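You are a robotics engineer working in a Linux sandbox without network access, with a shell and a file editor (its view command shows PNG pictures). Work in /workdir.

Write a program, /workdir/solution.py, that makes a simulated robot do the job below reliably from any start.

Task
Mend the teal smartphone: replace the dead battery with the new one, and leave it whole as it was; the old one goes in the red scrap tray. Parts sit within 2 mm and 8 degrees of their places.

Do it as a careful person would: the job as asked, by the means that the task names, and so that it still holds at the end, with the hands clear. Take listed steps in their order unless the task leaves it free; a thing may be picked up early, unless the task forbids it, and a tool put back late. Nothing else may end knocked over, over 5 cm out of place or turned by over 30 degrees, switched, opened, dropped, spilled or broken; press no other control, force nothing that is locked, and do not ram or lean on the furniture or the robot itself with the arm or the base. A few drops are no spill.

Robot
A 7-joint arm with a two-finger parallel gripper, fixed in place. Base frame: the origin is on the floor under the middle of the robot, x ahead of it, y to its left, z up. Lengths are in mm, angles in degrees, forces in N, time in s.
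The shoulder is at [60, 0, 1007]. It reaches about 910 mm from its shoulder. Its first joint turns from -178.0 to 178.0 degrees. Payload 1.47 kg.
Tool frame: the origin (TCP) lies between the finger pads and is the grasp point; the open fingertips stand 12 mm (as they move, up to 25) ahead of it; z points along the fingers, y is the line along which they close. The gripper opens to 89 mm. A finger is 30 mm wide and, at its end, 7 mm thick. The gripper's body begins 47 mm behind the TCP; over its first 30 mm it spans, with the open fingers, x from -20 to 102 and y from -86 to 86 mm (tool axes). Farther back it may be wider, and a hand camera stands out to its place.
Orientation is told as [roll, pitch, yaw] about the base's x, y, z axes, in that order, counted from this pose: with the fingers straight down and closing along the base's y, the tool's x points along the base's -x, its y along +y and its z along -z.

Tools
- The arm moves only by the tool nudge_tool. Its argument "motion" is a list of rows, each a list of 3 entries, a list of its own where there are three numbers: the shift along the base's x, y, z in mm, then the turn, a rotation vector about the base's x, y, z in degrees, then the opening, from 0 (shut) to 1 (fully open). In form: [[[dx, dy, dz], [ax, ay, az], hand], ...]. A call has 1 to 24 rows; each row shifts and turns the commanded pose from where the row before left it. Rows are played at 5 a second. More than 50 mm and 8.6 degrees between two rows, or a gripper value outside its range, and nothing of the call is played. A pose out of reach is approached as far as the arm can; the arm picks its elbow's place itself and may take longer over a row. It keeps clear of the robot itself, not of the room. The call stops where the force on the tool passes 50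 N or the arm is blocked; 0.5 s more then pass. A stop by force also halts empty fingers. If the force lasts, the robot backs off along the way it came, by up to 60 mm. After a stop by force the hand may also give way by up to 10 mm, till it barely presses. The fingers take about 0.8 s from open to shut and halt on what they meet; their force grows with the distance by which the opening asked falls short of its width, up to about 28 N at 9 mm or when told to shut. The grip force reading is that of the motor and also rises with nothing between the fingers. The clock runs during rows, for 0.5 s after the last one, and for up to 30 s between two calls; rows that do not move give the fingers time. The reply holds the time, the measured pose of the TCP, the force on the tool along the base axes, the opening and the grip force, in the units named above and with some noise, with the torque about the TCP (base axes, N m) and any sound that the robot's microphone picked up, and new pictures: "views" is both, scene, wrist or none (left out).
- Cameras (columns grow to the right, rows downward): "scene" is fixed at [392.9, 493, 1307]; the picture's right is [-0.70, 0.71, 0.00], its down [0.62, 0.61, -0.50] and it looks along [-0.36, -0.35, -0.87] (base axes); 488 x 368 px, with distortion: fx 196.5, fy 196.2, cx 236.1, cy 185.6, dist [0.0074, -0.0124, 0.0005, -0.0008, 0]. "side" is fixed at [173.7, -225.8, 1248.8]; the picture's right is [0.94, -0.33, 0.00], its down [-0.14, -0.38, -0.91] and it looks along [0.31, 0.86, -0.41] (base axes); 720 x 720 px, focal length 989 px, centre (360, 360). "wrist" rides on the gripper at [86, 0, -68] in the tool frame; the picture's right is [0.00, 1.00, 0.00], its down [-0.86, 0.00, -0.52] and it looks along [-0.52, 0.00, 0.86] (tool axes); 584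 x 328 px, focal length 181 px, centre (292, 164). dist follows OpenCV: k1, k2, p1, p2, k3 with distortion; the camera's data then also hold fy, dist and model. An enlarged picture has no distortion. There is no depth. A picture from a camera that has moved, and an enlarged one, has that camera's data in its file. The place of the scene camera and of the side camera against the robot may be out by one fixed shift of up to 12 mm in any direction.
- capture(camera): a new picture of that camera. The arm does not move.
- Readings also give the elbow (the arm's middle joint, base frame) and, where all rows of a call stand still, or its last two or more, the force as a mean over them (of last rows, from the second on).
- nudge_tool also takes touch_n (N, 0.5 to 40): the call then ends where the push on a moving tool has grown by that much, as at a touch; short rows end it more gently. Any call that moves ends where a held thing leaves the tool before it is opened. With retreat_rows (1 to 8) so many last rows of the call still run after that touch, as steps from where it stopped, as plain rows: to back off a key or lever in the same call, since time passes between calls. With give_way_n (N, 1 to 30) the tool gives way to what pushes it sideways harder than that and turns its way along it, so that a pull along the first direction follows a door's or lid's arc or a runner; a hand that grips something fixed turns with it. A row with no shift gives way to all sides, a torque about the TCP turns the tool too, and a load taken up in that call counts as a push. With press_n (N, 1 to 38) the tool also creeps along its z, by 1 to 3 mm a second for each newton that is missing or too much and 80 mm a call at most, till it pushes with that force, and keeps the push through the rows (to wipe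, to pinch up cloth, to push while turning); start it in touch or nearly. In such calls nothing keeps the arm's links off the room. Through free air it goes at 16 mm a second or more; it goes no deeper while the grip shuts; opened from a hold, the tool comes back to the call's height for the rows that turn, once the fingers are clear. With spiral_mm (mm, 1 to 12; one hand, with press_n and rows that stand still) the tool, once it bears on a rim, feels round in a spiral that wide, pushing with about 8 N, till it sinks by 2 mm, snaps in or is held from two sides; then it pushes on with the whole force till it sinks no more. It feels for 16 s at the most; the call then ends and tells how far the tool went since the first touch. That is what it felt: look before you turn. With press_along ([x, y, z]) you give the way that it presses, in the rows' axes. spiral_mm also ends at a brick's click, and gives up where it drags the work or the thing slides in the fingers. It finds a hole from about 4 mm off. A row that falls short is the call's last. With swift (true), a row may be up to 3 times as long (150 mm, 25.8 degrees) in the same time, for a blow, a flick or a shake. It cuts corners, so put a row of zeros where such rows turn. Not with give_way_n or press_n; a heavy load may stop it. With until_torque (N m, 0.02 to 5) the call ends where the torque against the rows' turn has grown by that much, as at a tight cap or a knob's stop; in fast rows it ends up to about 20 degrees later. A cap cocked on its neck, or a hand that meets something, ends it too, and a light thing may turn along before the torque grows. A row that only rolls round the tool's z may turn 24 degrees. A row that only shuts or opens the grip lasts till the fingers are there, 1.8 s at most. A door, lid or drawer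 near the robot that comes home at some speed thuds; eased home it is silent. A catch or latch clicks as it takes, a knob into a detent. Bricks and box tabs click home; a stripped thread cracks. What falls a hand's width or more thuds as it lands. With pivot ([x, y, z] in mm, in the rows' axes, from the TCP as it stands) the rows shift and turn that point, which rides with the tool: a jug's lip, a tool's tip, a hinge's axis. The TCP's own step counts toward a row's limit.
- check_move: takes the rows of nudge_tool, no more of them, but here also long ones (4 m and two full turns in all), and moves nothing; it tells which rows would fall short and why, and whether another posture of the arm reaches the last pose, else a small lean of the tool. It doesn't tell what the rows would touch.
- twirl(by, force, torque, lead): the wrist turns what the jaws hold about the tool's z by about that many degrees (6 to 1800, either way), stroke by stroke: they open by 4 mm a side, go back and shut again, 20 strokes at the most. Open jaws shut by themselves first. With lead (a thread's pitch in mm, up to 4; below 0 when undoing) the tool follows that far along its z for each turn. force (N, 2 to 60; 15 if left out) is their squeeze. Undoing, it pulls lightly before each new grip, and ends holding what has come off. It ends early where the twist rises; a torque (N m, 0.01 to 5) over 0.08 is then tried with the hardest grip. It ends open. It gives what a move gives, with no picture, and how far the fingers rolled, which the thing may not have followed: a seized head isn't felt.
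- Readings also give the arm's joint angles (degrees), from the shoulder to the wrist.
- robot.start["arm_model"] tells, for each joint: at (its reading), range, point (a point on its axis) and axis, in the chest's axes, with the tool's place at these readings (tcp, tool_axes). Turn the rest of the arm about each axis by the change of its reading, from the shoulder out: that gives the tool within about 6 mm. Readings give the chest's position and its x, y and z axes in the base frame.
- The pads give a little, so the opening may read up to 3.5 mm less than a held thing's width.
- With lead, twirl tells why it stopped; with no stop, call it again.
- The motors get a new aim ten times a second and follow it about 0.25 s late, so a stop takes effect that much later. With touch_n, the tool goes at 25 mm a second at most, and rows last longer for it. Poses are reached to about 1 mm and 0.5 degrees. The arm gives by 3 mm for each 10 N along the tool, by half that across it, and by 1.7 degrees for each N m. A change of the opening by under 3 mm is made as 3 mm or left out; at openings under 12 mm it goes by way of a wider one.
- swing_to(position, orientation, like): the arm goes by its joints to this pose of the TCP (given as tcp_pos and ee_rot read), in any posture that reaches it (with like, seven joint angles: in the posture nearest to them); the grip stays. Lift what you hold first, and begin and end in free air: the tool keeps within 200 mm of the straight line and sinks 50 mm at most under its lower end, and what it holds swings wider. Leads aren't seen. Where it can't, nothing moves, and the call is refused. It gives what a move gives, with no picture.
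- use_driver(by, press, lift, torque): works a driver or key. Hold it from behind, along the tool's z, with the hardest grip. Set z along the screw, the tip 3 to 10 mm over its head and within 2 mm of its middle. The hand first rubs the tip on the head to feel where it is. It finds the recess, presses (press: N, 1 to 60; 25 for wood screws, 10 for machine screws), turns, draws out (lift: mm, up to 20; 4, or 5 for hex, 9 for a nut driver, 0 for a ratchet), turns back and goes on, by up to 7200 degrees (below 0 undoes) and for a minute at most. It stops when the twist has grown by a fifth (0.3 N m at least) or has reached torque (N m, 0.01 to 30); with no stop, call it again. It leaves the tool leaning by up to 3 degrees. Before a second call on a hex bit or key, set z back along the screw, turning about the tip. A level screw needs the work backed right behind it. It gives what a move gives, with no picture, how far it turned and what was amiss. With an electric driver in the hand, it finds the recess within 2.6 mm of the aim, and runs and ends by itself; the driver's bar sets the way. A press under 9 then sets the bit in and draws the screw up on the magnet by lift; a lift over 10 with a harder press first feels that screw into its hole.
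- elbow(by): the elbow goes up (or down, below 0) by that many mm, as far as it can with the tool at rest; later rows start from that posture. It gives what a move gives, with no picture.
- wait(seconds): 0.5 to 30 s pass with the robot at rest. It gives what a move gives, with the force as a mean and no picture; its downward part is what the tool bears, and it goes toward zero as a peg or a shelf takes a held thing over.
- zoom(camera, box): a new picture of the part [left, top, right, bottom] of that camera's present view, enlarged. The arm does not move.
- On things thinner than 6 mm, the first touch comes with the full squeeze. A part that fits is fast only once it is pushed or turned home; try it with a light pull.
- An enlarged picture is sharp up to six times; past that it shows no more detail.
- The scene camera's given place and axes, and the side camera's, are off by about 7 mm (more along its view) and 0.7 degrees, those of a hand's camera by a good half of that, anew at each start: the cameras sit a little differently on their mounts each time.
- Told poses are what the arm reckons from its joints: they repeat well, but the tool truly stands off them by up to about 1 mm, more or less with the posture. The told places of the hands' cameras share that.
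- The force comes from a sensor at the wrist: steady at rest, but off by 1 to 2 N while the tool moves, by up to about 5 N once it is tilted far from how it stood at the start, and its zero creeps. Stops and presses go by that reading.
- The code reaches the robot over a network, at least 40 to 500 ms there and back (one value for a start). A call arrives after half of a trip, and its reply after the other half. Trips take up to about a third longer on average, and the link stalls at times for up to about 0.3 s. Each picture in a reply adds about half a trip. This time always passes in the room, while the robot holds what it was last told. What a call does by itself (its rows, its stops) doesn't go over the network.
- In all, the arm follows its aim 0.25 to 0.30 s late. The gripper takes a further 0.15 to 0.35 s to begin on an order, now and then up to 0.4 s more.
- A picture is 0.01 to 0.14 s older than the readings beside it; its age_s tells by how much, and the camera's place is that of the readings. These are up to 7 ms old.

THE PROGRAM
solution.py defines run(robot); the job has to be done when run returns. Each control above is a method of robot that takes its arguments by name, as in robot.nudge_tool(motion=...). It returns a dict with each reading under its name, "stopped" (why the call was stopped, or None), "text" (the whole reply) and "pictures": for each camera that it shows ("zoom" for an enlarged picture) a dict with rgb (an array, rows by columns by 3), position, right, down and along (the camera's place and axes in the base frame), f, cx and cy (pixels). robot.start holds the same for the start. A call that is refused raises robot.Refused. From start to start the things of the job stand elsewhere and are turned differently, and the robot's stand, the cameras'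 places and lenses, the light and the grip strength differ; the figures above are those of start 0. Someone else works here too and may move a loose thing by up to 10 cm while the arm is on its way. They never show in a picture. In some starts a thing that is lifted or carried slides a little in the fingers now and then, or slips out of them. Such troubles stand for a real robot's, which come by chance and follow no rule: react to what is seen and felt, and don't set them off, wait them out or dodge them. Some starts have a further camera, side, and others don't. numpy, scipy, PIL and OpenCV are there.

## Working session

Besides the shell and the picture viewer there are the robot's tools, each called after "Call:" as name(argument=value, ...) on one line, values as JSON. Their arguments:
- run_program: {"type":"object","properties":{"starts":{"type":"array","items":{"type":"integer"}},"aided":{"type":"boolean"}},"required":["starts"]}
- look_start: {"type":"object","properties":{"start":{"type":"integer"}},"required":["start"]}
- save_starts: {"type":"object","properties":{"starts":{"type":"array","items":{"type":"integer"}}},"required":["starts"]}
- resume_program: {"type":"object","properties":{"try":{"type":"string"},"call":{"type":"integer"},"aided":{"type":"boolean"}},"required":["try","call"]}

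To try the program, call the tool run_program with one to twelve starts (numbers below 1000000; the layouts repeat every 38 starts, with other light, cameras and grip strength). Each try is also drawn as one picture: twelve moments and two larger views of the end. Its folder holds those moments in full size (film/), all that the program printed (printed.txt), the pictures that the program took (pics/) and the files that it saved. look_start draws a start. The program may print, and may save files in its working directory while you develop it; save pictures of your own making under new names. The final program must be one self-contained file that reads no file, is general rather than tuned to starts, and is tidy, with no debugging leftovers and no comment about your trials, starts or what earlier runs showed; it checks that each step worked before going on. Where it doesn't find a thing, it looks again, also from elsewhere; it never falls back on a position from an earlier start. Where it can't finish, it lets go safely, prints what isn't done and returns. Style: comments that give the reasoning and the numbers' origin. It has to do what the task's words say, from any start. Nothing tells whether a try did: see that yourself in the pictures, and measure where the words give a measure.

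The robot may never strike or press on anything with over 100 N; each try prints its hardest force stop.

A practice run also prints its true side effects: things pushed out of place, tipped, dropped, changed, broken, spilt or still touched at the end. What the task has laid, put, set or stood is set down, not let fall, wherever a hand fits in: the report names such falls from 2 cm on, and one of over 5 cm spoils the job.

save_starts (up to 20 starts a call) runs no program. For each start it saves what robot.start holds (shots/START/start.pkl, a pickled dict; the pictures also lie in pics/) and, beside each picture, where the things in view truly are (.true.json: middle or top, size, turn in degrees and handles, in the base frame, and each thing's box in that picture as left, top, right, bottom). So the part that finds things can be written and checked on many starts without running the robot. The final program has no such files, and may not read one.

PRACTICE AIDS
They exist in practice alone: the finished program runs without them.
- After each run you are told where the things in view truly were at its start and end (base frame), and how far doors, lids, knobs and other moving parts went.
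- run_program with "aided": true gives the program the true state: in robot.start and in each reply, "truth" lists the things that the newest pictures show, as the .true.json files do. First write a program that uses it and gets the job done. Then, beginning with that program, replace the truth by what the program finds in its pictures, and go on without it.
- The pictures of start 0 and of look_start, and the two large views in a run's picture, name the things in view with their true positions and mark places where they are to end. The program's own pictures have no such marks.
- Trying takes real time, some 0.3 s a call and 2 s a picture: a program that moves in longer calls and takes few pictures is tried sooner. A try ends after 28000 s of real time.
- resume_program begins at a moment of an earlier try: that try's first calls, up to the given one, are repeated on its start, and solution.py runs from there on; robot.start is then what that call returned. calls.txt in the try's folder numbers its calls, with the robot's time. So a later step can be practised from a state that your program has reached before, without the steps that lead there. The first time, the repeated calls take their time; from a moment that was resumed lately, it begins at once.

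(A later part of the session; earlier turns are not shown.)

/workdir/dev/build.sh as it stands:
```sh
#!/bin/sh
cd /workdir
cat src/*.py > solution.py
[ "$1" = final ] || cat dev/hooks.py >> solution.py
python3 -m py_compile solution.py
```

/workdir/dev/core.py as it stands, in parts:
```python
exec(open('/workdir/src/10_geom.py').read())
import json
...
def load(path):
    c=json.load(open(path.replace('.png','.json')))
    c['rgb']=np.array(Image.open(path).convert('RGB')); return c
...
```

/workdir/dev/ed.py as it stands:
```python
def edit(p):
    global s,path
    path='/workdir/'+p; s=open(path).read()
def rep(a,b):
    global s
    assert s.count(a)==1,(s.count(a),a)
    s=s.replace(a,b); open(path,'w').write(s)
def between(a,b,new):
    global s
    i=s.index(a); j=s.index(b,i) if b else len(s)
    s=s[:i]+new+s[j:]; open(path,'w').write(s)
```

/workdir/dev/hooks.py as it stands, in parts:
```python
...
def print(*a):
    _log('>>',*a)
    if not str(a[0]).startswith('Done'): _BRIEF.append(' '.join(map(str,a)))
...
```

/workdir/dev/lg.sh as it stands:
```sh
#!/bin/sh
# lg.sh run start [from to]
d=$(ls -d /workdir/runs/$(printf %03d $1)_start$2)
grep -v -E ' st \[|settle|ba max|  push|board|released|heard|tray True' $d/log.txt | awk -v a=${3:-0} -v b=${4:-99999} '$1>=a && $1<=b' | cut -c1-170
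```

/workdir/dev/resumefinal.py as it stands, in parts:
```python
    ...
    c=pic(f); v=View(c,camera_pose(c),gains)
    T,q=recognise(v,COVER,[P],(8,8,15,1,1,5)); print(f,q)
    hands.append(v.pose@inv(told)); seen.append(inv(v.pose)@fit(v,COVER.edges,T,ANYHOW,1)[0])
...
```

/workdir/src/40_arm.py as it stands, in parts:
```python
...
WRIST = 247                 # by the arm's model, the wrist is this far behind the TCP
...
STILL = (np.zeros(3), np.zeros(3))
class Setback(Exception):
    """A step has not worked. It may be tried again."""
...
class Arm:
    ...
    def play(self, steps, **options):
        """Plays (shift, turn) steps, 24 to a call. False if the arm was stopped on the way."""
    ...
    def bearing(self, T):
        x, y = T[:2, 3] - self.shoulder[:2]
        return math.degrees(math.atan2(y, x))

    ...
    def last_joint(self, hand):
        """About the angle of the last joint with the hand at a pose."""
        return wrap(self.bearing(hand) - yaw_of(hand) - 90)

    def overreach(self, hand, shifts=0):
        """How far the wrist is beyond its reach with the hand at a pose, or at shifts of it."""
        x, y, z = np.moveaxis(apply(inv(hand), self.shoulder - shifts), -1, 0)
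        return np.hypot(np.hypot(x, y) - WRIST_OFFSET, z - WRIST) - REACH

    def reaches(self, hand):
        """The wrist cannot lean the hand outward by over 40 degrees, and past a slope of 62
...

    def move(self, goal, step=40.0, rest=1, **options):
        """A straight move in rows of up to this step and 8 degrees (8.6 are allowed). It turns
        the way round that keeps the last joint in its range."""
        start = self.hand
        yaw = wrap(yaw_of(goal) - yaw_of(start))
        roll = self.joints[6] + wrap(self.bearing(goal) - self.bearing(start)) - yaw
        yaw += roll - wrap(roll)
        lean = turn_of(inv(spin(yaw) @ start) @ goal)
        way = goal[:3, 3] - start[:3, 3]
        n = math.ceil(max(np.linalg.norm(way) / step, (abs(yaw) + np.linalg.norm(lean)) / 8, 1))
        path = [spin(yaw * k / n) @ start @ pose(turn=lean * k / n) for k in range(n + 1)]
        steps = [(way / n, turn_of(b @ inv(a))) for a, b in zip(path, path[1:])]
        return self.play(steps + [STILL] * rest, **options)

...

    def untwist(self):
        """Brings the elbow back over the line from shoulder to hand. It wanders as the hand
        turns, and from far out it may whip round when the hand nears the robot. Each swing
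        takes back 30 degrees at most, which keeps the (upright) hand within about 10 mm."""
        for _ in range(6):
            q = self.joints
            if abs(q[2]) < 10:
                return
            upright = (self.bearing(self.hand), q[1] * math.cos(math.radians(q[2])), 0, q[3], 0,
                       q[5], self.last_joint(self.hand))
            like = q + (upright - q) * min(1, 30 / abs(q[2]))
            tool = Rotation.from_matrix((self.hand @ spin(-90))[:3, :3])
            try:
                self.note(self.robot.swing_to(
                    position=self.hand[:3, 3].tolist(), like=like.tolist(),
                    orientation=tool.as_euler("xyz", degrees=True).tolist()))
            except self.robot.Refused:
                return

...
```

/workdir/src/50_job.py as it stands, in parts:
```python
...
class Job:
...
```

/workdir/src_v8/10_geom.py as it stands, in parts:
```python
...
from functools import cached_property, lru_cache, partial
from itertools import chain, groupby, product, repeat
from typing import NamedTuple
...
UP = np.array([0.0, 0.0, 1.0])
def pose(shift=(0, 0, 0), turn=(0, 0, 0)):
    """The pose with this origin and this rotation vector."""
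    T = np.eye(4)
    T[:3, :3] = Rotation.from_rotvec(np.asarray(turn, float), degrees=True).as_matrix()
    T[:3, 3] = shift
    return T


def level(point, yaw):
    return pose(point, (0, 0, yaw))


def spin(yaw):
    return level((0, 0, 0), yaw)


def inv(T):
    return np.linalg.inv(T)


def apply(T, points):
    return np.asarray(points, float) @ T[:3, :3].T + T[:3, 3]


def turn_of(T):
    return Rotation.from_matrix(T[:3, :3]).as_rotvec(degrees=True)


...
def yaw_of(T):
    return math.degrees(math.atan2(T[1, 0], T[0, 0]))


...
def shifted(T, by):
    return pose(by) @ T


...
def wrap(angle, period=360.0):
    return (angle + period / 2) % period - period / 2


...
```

```bash
cd /workdir && sed -i 's/T,q=recognise(v,COVER,\[P\],(8,8,15,1,1,5))/T,q=recognise(v,COVER,search(v,COVER,P[:3,3],25,779+np.array([-10,0,10]),1)[:2],(8,8,15,1,1,5))/' dev/resumefinal.py && python3 dev/resumefinal.py 78 3810 389,615 7 4 '{COVER:(470,494,748,-45),COIL:(252,440,746,14),BRACKET:(426.5,697.7,744.5,-45),DEAD_BATTERY:(259,566,748.6,-60)}' && echo built
```

```text
/workdir/runs/078_start3810/pics/015_zoom.png 1.0
/workdir/runs/078_start3810/pics/017_zoom.png 0.9920634920634921
/workdir/runs/078_start3810/pics/020_zoom.png 0.8968253968253969
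/workdir/runs/078_start3810/pics/022_zoom.png 0.9126984126984127
/workdir/runs/078_start3810/pics/024_zoom.png 0.9126984126984127
[  2.14   4.53   7.06  -0.08   0.25   0.25 388.71 616.72  45.02] 1.9579768638864186 [0.64 0.71 0.75]
built
```

Call:
resume_program(try="078_start3810", call=774, aided=true)

```text
start 3810: the program ran to its end; ended at 3055 s after 523 calls; force stops 0; side effects: none; picture: runs/081_start3810/film.png
truly, at the start (base frame, mm): new battery middle [349.0, 447.0, 754.0], turned 34.0 degrees; smartphone cover middle [389.0, 615.0, 775.0], turned 45.0 degrees; red scrap tray top [261.0, 566.0, 744.0], turned -150.0 degrees; door lever middle [-236.0, 573.0, 1021.0], turned to -0.0 degrees (shut 0.0, open 40.0); door middle [-440.0, 369.0, 999.0], turned to 0.0 degrees (shut 0.0, open 100.0); smartphone leaflet middle [170.0, 776.0, 873.0], turned 45.0 degrees
truly, at the end (base frame, mm): new battery middle [392.0, 611.0, 773.0], turned 45.0 degrees; coil plate middle [397.0, 607.0, 774.0], turned 45.0 degrees; connector bracket middle [370.0, 634.0, 775.0], turned 45.0 degrees; smartphone cover middle [389.0, 615.0, 775.0], turned 45.0 degrees; dead battery middle [259.0, 566.0, 746.0], turned -60.0 degrees; red scrap tray top [261.0, 567.0, 744.0], turned -150.0 degrees; scrap tray middle [261.0, 567.0, 752.0], turned -150.0 degrees; smartphone leaflet middle [170.0, 776.0, 873.0], turned 45.0 degrees; battery rest middle [353.0, 441.0, 746.0], turned 34.0 degrees; polishing cloth middle [617.0, 866.0, 758.0], its own corners [[673.0, 854.0, 741.0], [660.0, 933.0, 751.0], [490.0, 861.0, 741.0], [632.0, 805.0, 741.0]], 24% lying open
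truly, parts that move: door lever turns from 0 (shut) to 40 (open) degrees: -0 at the start, -0 to -0 on the way, -0 at the end; door turns from 0 (shut) to 100 (open) degrees: 0 at the start, 0 to 0 on the way, 0 at the end
the arm does not reach that far cpu 228
```

```bash
cd /workdir && sh dev/lg.sh 81 3810 | head -70
```

```text
  2081 #9   measure connector bracket [ 84.   30.5 -34.5  -0.   -0.  -90. ] q0.00 n 2 T[155, -30, -37] y-91 t0
  2093 #14  sight connector bracket none at [ 84.  31. -35.] n 48 T[155, -30, -37] y-91 t0
  2111 #20  sight connector bracket [154.  -30.6 -33.    0.1   0.   89.1] q0.96 m0.73  n 218 T[155, -30, -37] y-91 t0
  2116 #21  REACH out of reach, approached as far as the arm can: row 3 (row 3: the arm is stretched; short by 9.0 mm and 6.0 degrees) [66.9, 75.2, -29.7, 22.8, 24.9, 84.
  2116 #21  >> Setback (refit the connector bracket): the arm does not reach that far
  2130 #29  measure connector bracket [ 84.   30.5 -34.5  -0.   -0.  -90. ] q0.00 n 2 T[155, -30, -37] y-91 t0
  2140 #34  sight connector bracket none at [ 84.  31. -35.] n 32 T[155, -30, -37] y-91 t0
  2157 #39  sight connector bracket [154.  -30.8 -33.2   0.1   0.   89. ] q0.99 m0.75  n 218 T[155, -30, -37] y-91 t0
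  2163 #40  REACH out of reach, approached as far as the arm can: row 2 (row 2: the arm is stretched; short by 3.0 mm and 1.0 degrees) [67.4, 73.1, -27.5, 26.6, 23.0, 83.
  2163 #40  >> Setback (refit the connector bracket): the arm does not reach that far
  2177 #48  measure connector bracket [ 84.   30.5 -34.5  -0.   -0.  -90. ] q0.00 n 2 T[155, -30, -37] y-91 t0
  2189 #53  sight connector bracket none at [ 84.  31. -35.] n 24 T[155, -30, -37] y-91 t0
  2212 #58  sight connector bracket [154.6 -30.5 -33.9   0.1   0.   89.1] q0.99 m0.74  n 217 T[155, -30, -37] y-91 t0
  2218 #59  REACH out of reach, approached as far as the arm can: row 3 (row 3: the arm is stretched; short by 10.0 mm and 6.0 degrees) [66.4, 74.4, -26.2, 23.8, 21.5, 84
  2218 #59  >> Setback (refit the connector bracket): the arm does not reach that far
  2233 #67  measure connector bracket [ 84.   30.5 -34.5  -0.   -0.  -90. ] q0.00 n 2 T[155, -30, -37] y-91 t0
  2245 #72  sight connector bracket none at [ 84.  31. -35.] n 28 T[155, -30, -37] y-91 t0
  2264 #78  sight connector bracket [153.9 -30.6 -33.    0.1   0.   89.1] q0.97 m0.74  n 214 T[155, -30, -37] y-91 t0
  2271 #79  REACH out of reach, approached as far as the arm can: row 3 (row 3: the arm is stretched; short by 9.0 mm and 6.0 degrees) [65.7, 76.7, -28.8, 19.3, 24.0, 86.
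  2271 #79  >> Setback (refit the connector bracket): the arm does not reach that far
  2286 #87  measure connector bracket [ 84.   30.5 -34.5  -0.   -0.  -90. ] q0.00 n 2 T[155, -30, -37] y-91 t0
  2297 #92  sight connector bracket none at [ 84.  31. -35.] n 32 T[155, -30, -37] y-91 t0
  2316 #97  sight connector bracket [154.7 -30.5 -34.3   0.1   0.   89. ] q0.98 m0.74  n 213 T[155, -30, -37] y-91 t0
  2322 #98  REACH out of reach, approached as far as the arm can: row 2 (row 2: the arm is stretched; short by 4.0 mm and 2.0 degrees) [66.7, 74.4, -27.8, 24.0, 23.7, 84.
  2322 #98  >> Setback (refit the connector bracket): the arm does not reach that far
  2337 #106 measure connector bracket [ 84.   30.5 -34.5  -0.   -0.  -90. ] q0.00 n 2 T[155, -30, -37] y-91 t0
  2347 #111 sight connector bracket none at [ 84.  31. -35.] n 36 T[155, -30, -37] y-91 t0
  2365 #116 sight connector bracket [155.  -30.8 -35.1   0.1   0.   89. ] q0.96 m0.73  n 217 T[155, -30, -37] y-91 t0
  2372 #117 REACH out of reach, approached as far as the arm can: row 2 (row 2: the arm is stretched; short by 4.0 mm and 2.0 degrees) [66.3, 75.1, -27.0, 22.5, 23.1, 85.
  2372 #117 >> Setback (refit the connector bracket): the arm does not reach that far
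  2386 #125 measure connector bracket [ 84.   30.5 -34.5  -0.   -0.  -90. ] q0.00 n 2 T[155, -30, -37] y-91 t0
  2395 #130 sight connector bracket none at [ 84.  31. -35.] n 32 T[155, -30, -37] y-91 t0
  2409 #135 sight connector bracket [154.6 -30.5 -33.7   0.1   0.   89. ] q0.98 m0.74  n 218 T[155, -30, -37] y-91 t0
  2414 #136 REACH out of reach, approached as far as the arm can: row 2 (row 2: the arm is stretched; short by 5.0 mm and 3.0 degrees) [65.1, 76.9, -26.3, 18.5, 22.5, 86.
  2414 #136 >> Setback (refit the connector bracket): the arm does not reach that far
  2428 #144 measure connector bracket [ 84.   30.5 -34.5  -0.   -0.  -90. ] q0.00 n 2 T[155, -30, -37] y-91 t0
  2438 #149 sight connector bracket none at [ 84.  31. -35.] n 36 T[155, -30, -37] y-91 t0
  2452 #154 sight connector bracket [154.8 -30.6 -34.3   0.1   0.   89.1] q0.96 m0.73  n 220 T[155, -30, -37] y-91 t0
  2457 #155 REACH out of reach, approached as far as the arm can: row 2 (row 2: the arm is stretched; short by 4.0 mm and 3.0 degrees) [65.9, 75.5, -27.2, 21.9, 23.7, 85.
  2457 #155 >> Setback (refit the connector bracket): the arm does not reach that far
  2472 #163 measure connector bracket [ 84.   30.5 -34.5  -0.   -0.  -90. ] q0.00 n 2 T[155, -30, -37] y-91 t0
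  2481 #168 sight connector bracket none at [ 84.  31. -35.] n 32 T[155, -30, -37] y-91 t0
  2496 #173 sight connector bracket [154.9 -30.6 -33.9   0.1   0.   89. ] q0.93 m0.71  n 219 T[155, -30, -37] y-91 t0
  2500 #174 REACH out of reach, approached as far as the arm can: row 2 (row 2: the arm is stretched; short by 4.0 mm and 2.0 degrees) [66.2, 74.7, -25.6, 23.2, 21.4, 84.
  2500 #174 >> Setback (refit the connector bracket): the arm does not reach that far
  2514 #182 measure connector bracket [ 84.   30.5 -34.5  -0.   -0.  -90. ] q0.00 n 2 T[155, -30, -37] y-91 t0
  2524 #187 sight connector bracket none at [ 84.  31. -35.] n 32 T[155, -30, -37] y-91 t0
  2539 #193 sight connector bracket [154.1 -30.4 -33.6   0.1   0.   89. ] q0.99 m0.74  n 217 T[155, -30, -37] y-91 t0
  2544 #194 REACH out of reach, approached as far as the arm can: row 2 (row 2: the arm is stretched; short by 3.0 mm and 1.0 degrees) [67.2, 73.0, -27.0, 26.2, 22.5, 83.
  2544 #194 >> Setback (refit the connector bracket): the arm does not reach that far
  2558 #202 measure connector bracket [ 84.   30.5 -34.5  -0.   -0.  -90. ] q0.00 n 2 T[155, -30, -37] y-91 t0
  2568 #207 sight connector bracket none at [ 84.  31. -35.] n 32 T[155, -30, -37] y-91 t0
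  2584 #212 sight connector bracket [154.5 -30.5 -33.5   0.1   0.   89.1] q0.99 m0.74  n 219 T[155, -30, -37] y-91 t0
  2589 #213 REACH out of reach, approached as far as the arm can: row 2 (row 2: the arm is stretched; short by 3.0 mm and 1.0 degrees) [67.8, 73.5, -30.2, 26.4, 25.9, 83.
  2589 #213 >> Setback (refit the connector bracket): the arm does not reach that far
  2603 #221 measure connector bracket [ 84.   30.5 -34.5  -0.   -0.  -90. ] q0.00 n 2 T[155, -30, -37] y-91 t0
  2613 #226 sight connector bracket none at [ 84.  31. -35.] n 36 T[155, -30, -37] y-91 t0
  2628 #232 sight connector bracket [154.5 -30.6 -33.6   0.1   0.   89. ] q0.97 m0.73  n 220 T[155, -30, -37] y-91 t0
  2642 #237 measure connector bracket [155.4 -31.7 -34.5   0.   -0.  -91.1] q1.00 n 2 T[155, -30, -37] y-91 t0
  2642 #238 HOLD connector bracket turn 0 [-7. 45.] cost 4.8 slope 45
  2667 #253 straddle [-0.03 -0.8   0.13  0.1   0.08 -0.11] F [-0.6  0.2 -0.2]
  2668 #254   shut 37 37.2 [-0.58  0.15 -0.26]
  2670 #255   shut 0 36.0 [-0.62  0.21 -0.24]
  2671 #256 picked connector bracket [ 0.16  0.55  0.26 -0.1  -0.14  0.02] 36.0
  2671 #256 spot for connector bracket [124.  -36.  -34.5   0.    0.  -90. ]
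  2702 #270 sight connector bracket [123.9 -35.3 -34.2   0.1   0.   90. ] q0.98 m0.74  n 218 T[124, -36, -37] y-90 t0
  2709 #272 measure connector bracket [124.3 -36.5 -34.5   0.   -0.  -90. ] q1.00 n 2 T[124, -36, -37] y-90 t0
  2726 #286   shut 37 36.8 [-0.57  0.21 -0.49]
  2728 #287   shut 0 36.0 [-0.63  0.19 -0.3 ]
  2729 #288 picked connector bracket [-0.64  0.3  -0.33 -0.09  0.   -0.21] 36.0
```

```bash
cd /workdir && python3 - <<'E'
exec(open('/workdir/dev/ed.py').read())
edit('src/40_arm.py')
between('    def move(self, goal, step=40.0, rest=1, **options):','    def untwist(self):','''    def path(self, goal, step):
        """Poses on the straight way to a goal, up to this step and 8 degrees apart (8.6 are
        allowed). It turns the way round that keeps the last joint in its range."""
        start = self.hand
        yaw = wrap(yaw_of(goal) - yaw_of(start))
        roll = self.joints[6] + wrap(self.bearing(goal) - self.bearing(start)) - yaw
        yaw += roll - wrap(roll)
        lean = turn_of(inv(spin(yaw) @ start) @ goal)
        way = goal[:3, 3] - start[:3, 3]
        n = math.ceil(max(np.linalg.norm(way) / step, (abs(yaw) + np.linalg.norm(lean)) / 8, 1))
        return [level(start[:3, 3] + k * way, k * yaw) @ pose(turn=turn_of(start))
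                @ pose(turn=k * lean) for k in np.linspace(0, 1, n + 1)]

    def move(self, goal, step=40.0, rest=1, **options):
        """A straight move, with so many still rows at its end."""
        steps = [((b - a)[:3, 3], turn_of(b @ inv(a))) for a, b in pairwise(self.path(goal, step))]
        return self.play(steps + [STILL] * rest, **options)

    def go(self, goal, step=40.0):
        """A move through free air, to the pose or as near to it as is within reach. A turn that
        would swing the wrist out of reach on the way is made that much nearer the robot."""
        inward = apply(spin(self.bearing(goal @ pose(WRIST * UP))), (-1, 0, 0))
        way = [shifted(goal, max(self.overreach(goal), 0) * inward)]
        beyond = [self.overreach(hand) for hand in self.path(way[0], step)]
        if max(beyond) > max(beyond[0], beyond[-1], 0) + 2:
            way = [shifted(hand, max(beyond) * inward) for hand in (self.hand, *way)] + way
        if not all(self.move(hand, step) for hand in way):
            raise Setback("the arm was stopped on its way")

''')
edit('src/10_geom.py')
rep('from itertools import chain, groupby, product, repeat','from itertools import chain, groupby, pairwise, product, repeat')
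E
cat > /tmp/t2.py <<'E'
exec(open('/workdir/dev/off.py').read())
st=pickle.load(open('/workdir/shots/3810/start.pkl','rb'))
class R: start=st; Refused=Exception
j=Job(R()); arm=j.arm
import random
random.seed(2)
# 1. the rows are the same as before
def old(self,goal,step):
    start = self.hand
    yaw = wrap(yaw_of(goal) - yaw_of(start))
    roll = self.joints[6] + wrap(self.bearing(goal) - self.bearing(start)) - yaw
    yaw += roll - wrap(roll)
    lean = turn_of(inv(spin(yaw) @ start) @ goal)
    way = goal[:3, 3] - start[:3, 3]
    n = math.ceil(max(np.linalg.norm(way) / step, (abs(yaw) + np.linalg.norm(lean)) / 8, 1))
    path = [spin(yaw * k / n) @ start @ pose(turn=lean * k / n) for k in range(n + 1)]
    return [(way / n, turn_of(b @ inv(a))) for a, b in zip(path, path[1:])]
def rnd(): return level((random.uniform(200,600),random.uniform(300,700),random.uniform(780,900)),random.uniform(-180,180))@pose(turn=(random.uniform(-50,50),random.uniform(-20,20),0))
got=[]; arm.play=lambda s,**o: got.append(s) or True
e=0
for _ in range(300):
    arm.hand=rnd(); arm.joints[6]=arm.last_joint(arm.hand); g=rnd(); got.clear(); arm.move(g,40,0); a=np.array(got[0]); b=np.array(old(arm,g,40)); assert a.shape==b.shape; e=max(e,abs(a-b).max())
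print('max diff',e)
# 2. overreach on the way
worst=[]
def mv(goal,step=40,rest=1,**o):
    p=arm.path(goal,step); worst[-1]=max(worst[-1],max(arm.overreach(h) for h in p)); arm.hand=p[-1]; arm.joints[6]=arm.last_joint(arm.hand); return True
arm.move=mv; before=[]
while len(worst)<400:
    a,b=rnd(),rnd(); b[:3,3]=a[:3,3]+np.random.uniform(-80,80,3)*(1,1,0)
    if not(arm.reaches(a) and arm.reaches(b) and min(arm.overreach(a),arm.overreach(b))>-60): continue
    arm.hand=a; arm.joints[6]=arm.last_joint(a); before.append(max(arm.overreach(h) for h in arm.path(b,40))); worst.append(-999); arm.go(b); assert np.allclose(arm.hand,b,atol=1e-6)
before,worst=np.array(before),np.array(worst); print((before>9).mean(),before.max(),(worst>9).mean(),worst.max())
E
python3 /tmp/t2.py; grep -n "Arm.move\|Arm,'move'\|Arm.go\|def.*move" dev/hooks.py; python3 dev/resumefinal.py 78 3810 389,615 7 1 '{COVER:(470,494,748,-45),COIL:(252,440,746,14),BRACKET:(426.5,697.7,744.5,-45),DEAD_BATTERY:(259,566,748.6,-60)}' | tail -1
```

```text
max diff 1.616484723854228e-13
0.2 189.99263631889062 0.0 5.87448007168075
90:    _mv=Arm.move
96:    Arm.move=_m
[  2.14   4.53   7.06  -0.08   0.25   0.25 388.71 616.72  45.02] 1.9579768638864186 [0.64 0.71 0.75]
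```

Call:
resume_program(try="078_start3810", call=774, aided=true)

```text
start 3810: the program ran to its end; ended at 2264 s after 124 calls; force stops 0; side effects: none; picture: runs/082_start3810/film.png
truly, at the start (base frame, mm): new battery middle [349.0, 447.0, 754.0], turned 34.0 degrees; smartphone cover middle [389.0, 615.0, 775.0], turned 45.0 degrees; red scrap tray top [261.0, 566.0, 744.0], turned -150.0 degrees; door lever middle [-236.0, 573.0, 1021.0], turned to -0.0 degrees (shut 0.0, open 40.0); door middle [-440.0, 369.0, 999.0], turned to 0.0 degrees (shut 0.0, open 100.0); smartphone leaflet middle [170.0, 776.0, 873.0], turned 45.0 degrees
truly, at the end (base frame, mm): new battery middle [392.0, 611.0, 773.0], turned 45.0 degrees; coil plate middle [252.0, 440.0, 743.0], turned 14.0 degrees; connector bracket middle [370.0, 634.0, 775.0], turned 45.0 degrees; smartphone cover middle [470.0, 494.0, 744.0], turned -45.0 degrees; dead battery middle [259.0, 566.0, 746.0], turned -60.0 degrees; red scrap tray top [261.0, 567.0, 744.0], turned -150.0 degrees; scrap tray middle [261.0, 567.0, 752.0], turned -150.0 degrees; smartphone leaflet middle [170.0, 776.0, 873.0], turned 45.0 degrees; battery rest middle [353.0, 441.0, 746.0], turned 34.0 degrees; polishing cloth middle [617.0, 866.0, 758.0], its own corners [[673.0, 854.0, 741.0], [660.0, 933.0, 751.0], [490.0, 861.0, 741.0], [632.0, 805.0, 741.0]], 24% lying open
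truly, parts that move: door lever turns from 0 (shut) to 40 (open) degrees: -0 at the start, -0 to -0 on the way, -0 at the end; door turns from 0 (shut) to 100 (open) degrees: 0 at the start, 0 to 0 on the way, 0 at the end
 cpu 21
```

```bash
cd /workdir && sh dev/lg.sh 82 3810 | head -40; grep -l "does not reach" runs/0[5-8]*/printed.txt runs/0[5-8]*/log.txt 2>/dev/null | head -30
```

```text
  2081 #9   measure connector bracket [ 84.   30.5 -34.5  -0.   -0.  -90. ] q0.00 n 2 T[155, -30, -37] y-91 t0
  2090 #14  sight connector bracket none at [ 84.  31. -35.] n 28 T[155, -30, -37] y-91 t0
  2104 #19  sight connector bracket [154.9 -30.6 -34.4   0.1   0.   89. ] q0.98 m0.74  n 218 T[155, -30, -37] y-91 t0
  2114 #23  measure connector bracket [155.2 -32.  -34.5   0.   -0.  -91.1] q1.00 n 2 T[155, -30, -37] y-91 t0
  2114 #24  HOLD connector bracket turn 0 [-7. 45.] cost 4.8 slope 45
  2134 #36  straddle [ 0.05 -1.27 -0.82  0.4   0.02  0.02] F [-1.3  1.4  2.5]
  2136 #37    shut 37 37.7 [-2.12  0.55  3.31]
  2137 #38    shut 0 36.0 [-2.63  0.46  3.69]
  2139 #39  picked connector bracket [ 0.54 -0.2   0.63 -0.4   0.14 -0.09] 36.0
  2139 #39  spot for connector bracket [124.  -36.  -34.5   0.    0.  -90. ]
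  2170 #53  sight connector bracket [124.4 -35.3 -34.3   0.1   0.   90.1] q0.98 m0.74  n 214 T[125, -35, -37] y-90 t0
  2179 #57  measure connector bracket [124.7 -36.7 -34.5   0.   -0.  -90.1] q1.00 n 2 T[125, -35, -37] y-90 t0
  2200 #75    shut 37 36.8 [-0.85  0.03  0.21]
  2201 #76    shut 0 36.0 [-0.85  0.    0.32]
  2203 #77  picked connector bracket [ 0.2   0.07  0.28 -0.29 -0.17  0.3 ] 36.0
  2210 #82  grip connector bracket [ 0.84  0.11  0.31 -0.36 -0.23  0.22] (0.74, 0.74, 31, 0.05) 36.0
  2247 #110 measure connector bracket [-0.1 26.  -1.8 -0.   0.  -0.3] q0.89 n 2 T[-1, 25, -4] y0 t0
  2257 #117 touch 0.1 F [-0.09 -0.15  0.6 ]
  2257 #117 >> Done: refit the connector bracket
  2264 #122 >> Done: stand clear
runs/053_start23/printed.txt
runs/053_start25/printed.txt
runs/078_start3808/printed.txt
runs/081_start3810/printed.txt
runs/053_start23/log.txt
runs/053_start25/log.txt
runs/081_start3810/log.txt
```

```bash
cd /workdir && sh dev/build.sh final && awk 'length>100{print FILENAME": "FNR": "length}' solution.py; grep -n -i -E "truth|open\(|_log|pickle|trial|debug" solution.py; rm -rf src_v9; cp -r src src_v9; cp solution.py src_v9/final_solution.py.txt; md5sum solution.py
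```

```text
1d7d84dbcc41a83888ddffc655776b01  solution.py
```

Call:
run_program(starts=[3812,3813,3814,3815,3816,3817,3818,3819,3820,3821,3822,3823], aided=false)

```text
start 3812: the program ran to its end; ended at 713 s after 530 calls; force stops 0; side effects: none; picture: runs/083_start3812/film.png
truly, at the start (base frame, mm): new battery middle [392.0, 358.0, 754.0], turned 23.0 degrees; smartphone cover middle [424.0, 509.0, 775.0], turned 45.0 degrees; red scrap tray top [272.0, 442.0, 744.0], turned 45.0 degrees; scrap tray middle [272.0, 442.0, 752.0], turned 45.0 degrees; door lever middle [-200.0, 467.0, 1021.0], turned to -0.0 degrees (shut 0.0, open 40.0); smartphone leaflet middle [222.0, 690.0, 873.0], turned 49.0 degrees; battery rest middle [394.0, 352.0, 746.0], turned 23.0 degrees
truly, at the end (base frame, mm): new battery middle [428.0, 505.0, 773.0], turned 45.0 degrees; smartphone cover middle [424.0, 509.0, 775.0], turned 45.0 degrees; dead battery middle [277.0, 447.0, 746.0], turned -45.0 degrees; red scrap tray top [272.0, 442.0, 744.0], turned 45.0 degrees; scrap tray middle [272.0, 442.0, 752.0], turned 45.0 degrees; battery rest middle [394.0, 352.0, 746.0], turned 24.0 degrees; smartphone leaflet middle [222.0, 690.0, 873.0], turned 49.0 degrees; polishing cloth middle [652.0, 760.0, 758.0], its own corners [[708.0, 748.0, 741.0], [695.0, 827.0, 751.0], [525.0, 755.0, 741.0], [667.0, 699.0, 741.0]], 24% lying open
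truly, parts that move: door lever turns from 0 (shut) to 40 (open) degrees: -0 at the start, -0 to -0 on the way, -0 at the end
Done: find the phone
Done: calibrate the hand camera
Done: take off the cover
Done: take out the coil plate
Done: take out the connector bracket
Done: put the dead battery in the scrap tray
Setback (fit the new battery): it slipped out of the fingers
Done: fit the new battery
Done: refit the connector bracket
Done: refit the coil plate
Done: refit the cover
Done: see that the dead battery is still in the tray
Done: stand clear

start 3813: the program ran to its end; ended at 582 s after 428 calls; force stops 0; side effects: none; picture: runs/083_start3813/film.png
truly, at the start (base frame, mm): new battery middle [319.0, 409.0, 754.0], turned 18.0 degrees; smartphone cover middle [353.0, 580.0, 775.0], turned 45.0 degrees; red scrap tray top [229.0, 506.0, 744.0], turned 122.0 degrees; scrap tray middle [229.0, 506.0, 752.0], turned 122.0 degrees; battery rest middle [321.0, 402.0, 746.0], turned 18.0 degrees; smartphone leaflet middle [157.0, 757.0, 873.0], turned 46.0 degrees
truly, at the end (base frame, mm): new battery middle [357.0, 576.0, 773.0], turned 45.0 degrees; smartphone cover middle [353.0, 580.0, 775.0], turned 45.0 degrees; dead battery middle [233.0, 508.0, 746.0], turned -57.0 degrees; red scrap tray top [229.0, 506.0, 744.0], turned 122.0 degrees; scrap tray middle [229.0, 506.0, 752.0], turned 122.0 degrees; smartphone leaflet middle [157.0, 757.0, 873.0], turned 46.0 degrees; battery rest middle [321.0, 402.0, 746.0], turned 18.0 degrees; polishing cloth middle [582.0, 831.0, 758.0], its own corners [[637.0, 819.0, 741.0], [625.0, 898.0, 751.0], [454.0, 826.0, 741.0], [596.0, 770.0, 741.0]], 24% lying open
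Done: find the phone
Done: calibrate the hand camera
Done: take off the cover
Done: take out the coil plate
Done: take out the connector bracket
Done: put the dead battery in the scrap tray
Done: fit the new battery
Done: refit the connector bracket
Done: refit the coil plate
Done: refit the cover
Done: see that the dead battery is still in the tray
Done: stand clear

start 3814: the program ran to its end; ended at 522 s after 428 calls; force stops 0; side effects: none; picture: runs/083_start3814/film.png
truly, at the start (base frame, mm): new battery middle [431.0, 366.0, 754.0], turned 66.0 degrees; smartphone cover middle [424.0, 509.0, 775.0], turned 45.0 degrees; red scrap tray top [272.0, 442.0, 744.0], turned 45.0 degrees; smartphone leaflet middle [229.0, 671.0, 873.0], turned 49.0 degrees; scrap tray middle [272.0, 442.0, 752.0], turned 45.0 degrees; battery rest middle [437.0, 363.0, 746.0], turned 66.0 degrees
truly, at the end (base frame, mm): new battery middle [428.0, 505.0, 773.0], turned 45.0 degrees; smartphone cover middle [424.0, 509.0, 775.0], turned 45.0 degrees; dead battery middle [273.0, 443.0, 746.0], turned -45.0 degrees; red scrap tray top [272.0, 442.0, 744.0], turned 45.0 degrees; scrap tray middle [272.0, 442.0, 752.0], turned 45.0 degrees; smartphone leaflet middle [229.0, 671.0, 873.0], turned 49.0 degrees; battery rest middle [437.0, 363.0, 746.0], turned 66.0 degrees; polishing cloth middle [652.0, 760.0, 758.0], its own corners [[708.0, 748.0, 741.0], [695.0, 827.0, 751.0], [525.0, 755.0, 741.0], [667.0, 699.0, 741.0]], 24% lying open
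Done: find the phone
Done: calibrate the hand camera
Done: take off the cover
Done: take out the coil plate
Done: take out the connector bracket
Done: put the dead battery in the scrap tray
Done: fit the new battery
Done: refit the connector bracket
Done: refit the coil plate
Done: refit the cover
Done: see that the dead battery is still in the tray
Done: stand clear

start 3815: the program ran to its end; ended at 605 s after 489 calls; force stops 0; side effects: none; picture: runs/083_start3815/film.png
truly, at the start (base frame, mm): new battery middle [251.0, 314.0, 754.0], turned 28.0 degrees; smartphone cover middle [353.0, 509.0, 775.0], turned 45.0 degrees; red scrap tray top [201.0, 442.0, 744.0], turned 45.0 degrees; scrap tray middle [201.0, 442.0, 752.0], turned 45.0 degrees; battery rest middle [254.0, 309.0, 746.0], turned 28.0 degrees; smartphone leaflet middle [170.0, 700.0, 873.0], turned 41.0 degrees
truly, at the end (base frame, mm): new battery middle [357.0, 505.0, 773.0], turned 45.0 degrees; smartphone cover middle [353.0, 509.0, 775.0], turned 45.0 degrees; dead battery middle [202.0, 443.0, 746.0], turned -45.0 degrees; red scrap tray top [201.0, 442.0, 744.0], turned 45.0 degrees; scrap tray middle [201.0, 442.0, 752.0], turned 45.0 degrees; smartphone leaflet middle [170.0, 700.0, 873.0], turned 41.0 degrees; battery rest middle [254.0, 309.0, 746.0], turned 28.0 degrees; polishing cloth middle [582.0, 760.0, 758.0], its own corners [[637.0, 748.0, 741.0], [625.0, 827.0, 751.0], [454.0, 755.0, 741.0], [596.0, 699.0, 741.0]], 24% lying open
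Done: find the phone
Done: calibrate the hand camera
Done: take off the cover
Done: take out the coil plate
Done: take out the connector bracket
Done: put the dead battery in the scrap tray
Done: fit the new battery
Setback (refit the connector bracket): it slipped out of the fingers
Done: refit the connector bracket
Done: refit the coil plate
Done: refit the cover
Done: see that the dead battery is still in the tray
Done: stand clear

start 3816: the program ran to its end; ended at 553 s after 419 calls; force stops 0; side effects: none; picture: runs/083_start3816/film.png
truly, at the start (base frame, mm): new battery middle [294.0, 369.0, 754.0], turned 46.0 degrees; smartphone cover middle [353.0, 580.0, 775.0], turned 45.0 degrees; red scrap tray top [227.0, 517.0, 744.0], turned 31.0 degrees; battery rest middle [299.0, 365.0, 746.0], turned 46.0 degrees; scrap tray middle [227.0, 517.0, 752.0], turned 31.0 degrees
truly, at the end (base frame, mm): new battery middle [357.0, 576.0, 773.0], turned 45.0 degrees; smartphone cover middle [353.0, 580.0, 775.0], turned 45.0 degrees; dead battery middle [224.0, 516.0, 746.0], turned -58.0 degrees; red scrap tray top [227.0, 517.0, 744.0], turned 31.0 degrees; scrap tray middle [227.0, 517.0, 752.0], turned 31.0 degrees; smartphone leaflet middle [150.0, 744.0, 873.0], turned 45.0 degrees; battery rest middle [299.0, 365.0, 746.0], turned 46.0 degrees; polishing cloth middle [582.0, 831.0, 758.0], its own corners [[637.0, 819.0, 741.0], [625.0, 898.0, 751.0], [454.0, 826.0, 741.0], [596.0, 770.0, 741.0]], 24% lying open
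Done: find the phone
Done: calibrate the hand camera
Done: take off the cover
Done: take out the coil plate
Done: take out the connector bracket
Done: put the dead battery in the scrap tray
Done: fit the new battery
Done: refit the connector bracket
Done: refit the coil plate
Done: refit the cover
Done: see that the dead battery is still in the tray
Done: stand clear

start 3817: the program ran to its end; ended at 684 s after 504 calls; force stops 0; side effects: none; picture: runs/083_start3817/film.png
truly, at the start (base frame, mm): new battery middle [303.0, 425.0, 754.0], turned 32.0 degrees; smartphone cover middle [283.0, 580.0, 775.0], turned 45.0 degrees; red scrap tray top [131.0, 513.0, 744.0], turned 45.0 degrees; battery rest middle [306.0, 420.0, 746.0], turned 32.0 degrees
truly, at the end (base frame, mm): new battery middle [287.0, 576.0, 773.0], turned 45.0 degrees; smartphone cover middle [283.0, 580.0, 775.0], turned 45.0 degrees; dead battery middle [132.0, 514.0, 746.0], turned -45.0 degrees; red scrap tray top [131.0, 513.0, 744.0], turned 45.0 degrees; scrap tray middle [131.0, 513.0, 752.0], turned 45.0 degrees; smartphone leaflet middle [88.0, 710.0, 873.0], turned 45.0 degrees; battery rest middle [307.0, 420.0, 746.0], turned 32.0 degrees; polishing cloth middle [511.0, 831.0, 758.0], its own corners [[567.0, 819.0, 741.0], [554.0, 898.0, 751.0], [384.0, 826.0, 741.0], [526.0, 770.0, 741.0]], 24% lying open
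Done: find the phone
Done: calibrate the hand camera
Done: take off the cover
Done: take out the coil plate
Done: take out the connector bracket
Done: put the dead battery in the scrap tray
Setback (fit the new battery): it slipped out of the fingers
Done: fit the new battery
Done: refit the connector bracket
Setback (refit the coil plate): the fingers do not close on it
Done: refit the coil plate
Done: refit the cover
Done: see that the dead battery is still in the tray
Done: stand clear

start 3818: the program ran to its end; ended at 546 s after 440 calls; force stops 0; side effects: none; picture: runs/083_start3818/film.png
truly, at the start (base frame, mm): new battery middle [422.0, 427.0, 754.0], turned 14.0 degrees; smartphone cover middle [424.0, 580.0, 775.0], turned 45.0 degrees; red scrap tray top [272.0, 513.0, 744.0], turned 45.0 degrees; battery rest middle [424.0, 420.0, 746.0], turned 14.0 degrees; scrap tray middle [272.0, 513.0, 752.0], turned 45.0 degrees
truly, at the end (base frame, mm): new battery middle [428.0, 576.0, 773.0], turned 45.0 degrees; smartphone cover middle [424.0, 580.0, 775.0], turned 45.0 degrees; dead battery middle [271.0, 511.0, 746.0], turned -45.0 degrees; red scrap tray top [272.0, 513.0, 744.0], turned 45.0 degrees; scrap tray middle [272.0, 513.0, 752.0], turned 45.0 degrees; battery rest middle [424.0, 420.0, 746.0], turned 14.0 degrees; smartphone leaflet middle [311.0, 842.0, 873.0], turned 49.0 degrees; polishing cloth middle [652.0, 831.0, 758.0], its own corners [[708.0, 819.0, 741.0], [695.0, 898.0, 751.0], [525.0, 826.0, 741.0], [667.0, 770.0, 741.0]], 24% lying open
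Done: find the phone
Done: calibrate the hand camera
Done: take off the cover
Done: take out the coil plate
Done: take out the connector bracket
Done: put the dead battery in the scrap tray
Done: fit the new battery
Done: refit the connector bracket
Done: refit the coil plate
Done: refit the cover
Done: see that the dead battery is still in the tray
Done: stand clear

start 3819: the program ran to its end; ended at 684 s after 454 calls; force stops 0; side effects: none; picture: runs/083_start3819/film.png
truly, at the start (base frame, mm): new battery middle [212.0, 306.0, 754.0], turned 66.0 degrees; smartphone cover middle [283.0, 509.0, 775.0], turned 45.0 degrees; red scrap tray top [131.0, 442.0, 744.0], turned 45.0 degrees; battery rest middle [218.0, 304.0, 746.0], turned 66.0 degrees
truly, at the end (base frame, mm): new battery middle [287.0, 505.0, 773.0], turned 45.0 degrees; smartphone cover middle [283.0, 509.0, 775.0], turned 45.0 degrees; dead battery middle [136.0, 448.0, 746.0], turned -45.0 degrees; red scrap tray top [131.0, 442.0, 744.0], turned 45.0 degrees; scrap tray middle [131.0, 442.0, 752.0], turned 45.0 degrees; battery rest middle [218.0, 304.0, 746.0], turned 66.0 degrees; smartphone leaflet middle [152.0, 738.0, 873.0], turned 45.0 degrees; polishing cloth middle [511.0, 760.0, 758.0], its own corners [[567.0, 748.0, 741.0], [554.0, 827.0, 751.0], [384.0, 755.0, 741.0], [526.0, 699.0, 741.0]], 24% lying open
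Done: find the phone
Done: calibrate the hand camera
Done: take off the cover
Done: take out the coil plate
Done: take out the connector bracket
Done: put the dead battery in the scrap tray
Done: fit the new battery
Done: refit the connector bracket
Done: refit the coil plate
Done: refit the cover
Done: see that the dead battery is still in the tray
Done: stand clear

start 3820: the program ran to its end; ended at 619 s after 468 calls; force stops 0; side effects: none; picture: runs/083_start3820/film.png
truly, at the start (base frame, mm): new battery middle [276.0, 322.0, 754.0], turned 8.0 degrees; smartphone cover middle [318.0, 474.0, 775.0], turned 45.0 degrees; red scrap tray top [166.0, 407.0, 744.0], turned 45.0 degrees; scrap tray middle [166.0, 407.0, 752.0], turned 45.0 degrees; smartphone leaflet middle [113.0, 626.0, 873.0], turned 41.0 degrees; battery rest middle [277.0, 316.0, 746.0], turned 8.0 degrees
truly, at the end (base frame, mm): new battery middle [322.0, 470.0, 773.0], turned 45.0 degrees; smartphone cover middle [318.0, 474.0, 775.0], turned 45.0 degrees; dead battery middle [167.0, 407.0, 746.0], turned -45.0 degrees; red scrap tray top [166.0, 407.0, 744.0], turned 45.0 degrees; scrap tray middle [166.0, 407.0, 752.0], turned 45.0 degrees; smartphone leaflet middle [113.0, 626.0, 873.0], turned 41.0 degrees; battery rest middle [277.0, 316.0, 746.0], turned 8.0 degrees; polishing cloth middle [546.0, 725.0, 758.0], its own corners [[602.0, 713.0, 741.0], [589.0, 792.0, 751.0], [419.0, 720.0, 741.0], [561.0, 664.0, 741.0]], 24% lying open
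Done: find the phone
Done: calibrate the hand camera
Done: take off the cover
Done: take out the coil plate
Done: take out the connector bracket
Done: put the dead battery in the scrap tray
Done: fit the new battery
Done: refit the connector bracket
Done: refit the coil plate
Setback (refit the cover): the fingers do not close on it
Done: refit the cover
Done: see that the dead battery is still in the tray
Done: stand clear

start 3821: the program ran to its end; ended at 693 s after 438 calls; force stops 0; side effects: none; picture: runs/083_start3821/film.png
truly, at the start (base frame, mm): new battery middle [349.0, 377.0, 754.0], turned 37.0 degrees; smartphone cover middle [424.0, 580.0, 775.0], turned 45.0 degrees; red scrap tray top [305.0, 527.0, 744.0], turned 135.0 degrees; scrap tray middle [305.0, 527.0, 752.0], turned 135.0 degrees; battery rest middle [353.0, 371.0, 746.0], turned 37.0 degrees; smartphone leaflet middle [264.0, 805.0, 873.0], turned 48.0 degrees
truly, at the end (base frame, mm): new battery middle [428.0, 576.0, 773.0], turned 45.0 degrees; smartphone cover middle [424.0, 580.0, 775.0], turned 45.0 degrees; dead battery middle [308.0, 530.0, 746.0], turned -46.0 degrees; red scrap tray top [305.0, 527.0, 744.0], turned 135.0 degrees; scrap tray middle [305.0, 527.0, 752.0], turned 135.0 degrees; battery rest middle [353.0, 371.0, 746.0], turned 37.0 degrees; smartphone leaflet middle [264.0, 805.0, 873.0], turned 48.0 degrees; polishing cloth middle [652.0, 830.0, 758.0], its own corners [[708.0, 819.0, 741.0], [695.0, 898.0, 751.0], [525.0, 826.0, 741.0], [667.0, 770.0, 741.0]], 24% lying open
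Done: find the phone
Done: calibrate the hand camera
Done: take off the cover
Done: take out the coil plate
Done: take out the connector bracket
Done: put the dead battery in the scrap tray
Done: fit the new battery
Done: refit the connector bracket
Done: refit the coil plate
Done: refit the cover
Done: see that the dead battery is still in the tray
Done: stand clear

start 3822: the program ran to its end; ended at 533 s after 428 calls; force stops 0; side effects: none; picture: runs/083_start3822/film.png
truly, at the start (base frame, mm): new battery middle [353.0, 307.0, 754.0], turned 46.0 degrees; smartphone cover middle [389.0, 474.0, 775.0], turned 45.0 degrees; red scrap tray top [237.0, 407.0, 744.0], turned 45.0 degrees; battery rest middle [358.0, 302.0, 746.0], turned 46.0 degrees
truly, at the end (base frame, mm): new battery middle [393.0, 470.0, 773.0], turned 45.0 degrees; smartphone cover middle [389.0, 474.0, 775.0], turned 45.0 degrees; dead battery middle [238.0, 407.0, 746.0], turned -45.0 degrees; red scrap tray top [237.0, 407.0, 744.0], turned 45.0 degrees; scrap tray middle [237.0, 407.0, 752.0], turned 45.0 degrees; battery rest middle [358.0, 302.0, 746.0], turned 46.0 degrees; smartphone leaflet middle [229.0, 708.0, 873.0], turned 44.0 degrees; polishing cloth middle [617.0, 725.0, 758.0], its own corners [[673.0, 713.0, 741.0], [660.0, 792.0, 751.0], [490.0, 720.0, 741.0], [632.0, 664.0, 741.0]], 24% lying open
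Done: find the phone
Done: calibrate the hand camera
Done: take off the cover
Done: take out the coil plate
Done: take out the connector bracket
Done: put the dead battery in the scrap tray
Done: fit the new battery
Done: refit the connector bracket
Done: refit the coil plate
Done: refit the cover
Done: see that the dead battery is still in the tray
Done: stand clear

start 3823: the program ran to its end; ended at 652 s after 471 calls; force stops 0; side effects: none; picture: runs/083_start3823/film.png
truly, at the start (base frame, mm): new battery middle [290.0, 254.0, 754.0], turned 83.0 degrees; smartphone cover middle [353.0, 438.0, 775.0], turned 45.0 degrees; red scrap tray top [233.0, 395.0, 744.0], turned -145.0 degrees; battery rest middle [296.0, 253.0, 746.0], turned 83.0 degrees
truly, at the end (base frame, mm): new battery middle [357.0, 435.0, 773.0], turned 45.0 degrees; smartphone cover middle [353.0, 438.0, 775.0], turned 45.0 degrees; dead battery middle [233.0, 394.0, 746.0], turned -55.0 degrees; red scrap tray top [233.0, 395.0, 744.0], turned -145.0 degrees; scrap tray middle [233.0, 395.0, 752.0], turned -145.0 degrees; smartphone leaflet middle [164.0, 607.0, 873.0], turned 47.0 degrees; battery rest middle [296.0, 253.0, 746.0], turned 83.0 degrees; polishing cloth middle [582.0, 689.0, 758.0], its own corners [[637.0, 677.0, 741.0], [625.0, 756.0, 751.0], [454.0, 685.0, 741.0], [596.0, 628.0, 741.0]], 24% lying open
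truly, parts that move: door lever turns from 0 (shut) to 40 (open) degrees: -0 at the start, -0 to -0 on the way, -0 at the end
Done: find the phone
Done: calibrate the hand camera
Done: take off the cover
Done: take out the coil plate
Done: take out the connector bracket
Done: put the dead battery in the scrap tray
Done: fit the new battery
Done: refit the connector bracket
Done: refit the coil plate
Done: refit the cover
Done: see that the dead battery is still in the tray
Done: stand clear
```

```bash
cd /workdir && cat dev/inside.py; python3 dev/inside.py 83 3812 3813 3814 3815 3816 3817 3818 3819 3820 3821 3822 3823
```

```text
# inside.py RUN start... : per try, the battery check, the last look at the inside, and the closed phone
import sys,glob,json,re,cv2,numpy as np
run=int(sys.argv[1]); rows=[]
for s in sys.argv[2:]:
    d=f'/workdir/runs/{run:03d}_start{s}/pics'
    z=sorted(glob.glob(d+'/*_zoom.png'),key=lambda p:int(re.findall(r'(\d+)_zoom',p)[0]))
    ims=[]
    for p in (z[-7],z[-6],z[-2]):
        im=cv2.imread(p); im=cv2.resize(im,(int(im.shape[1]*190/im.shape[0]),190),interpolation=cv2.INTER_AREA)
        w=im.shape[1]; im=np.ascontiguousarray(im[:,w//2-125:w//2+125])
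        cv2.putText(im,f'{s} {p.split("/")[-1][:3]}',(4,14),0,.5,(0,255,255)); ims.append(im)
    rows.append(np.hstack(ims))
if len(rows)%2: rows.append(0*rows[0])
cv2.imwrite('/workdir/pics/inside.png',np.vstack([np.hstack(rows[k:k+2]) for k in range(0,len(rows),2)]))
```

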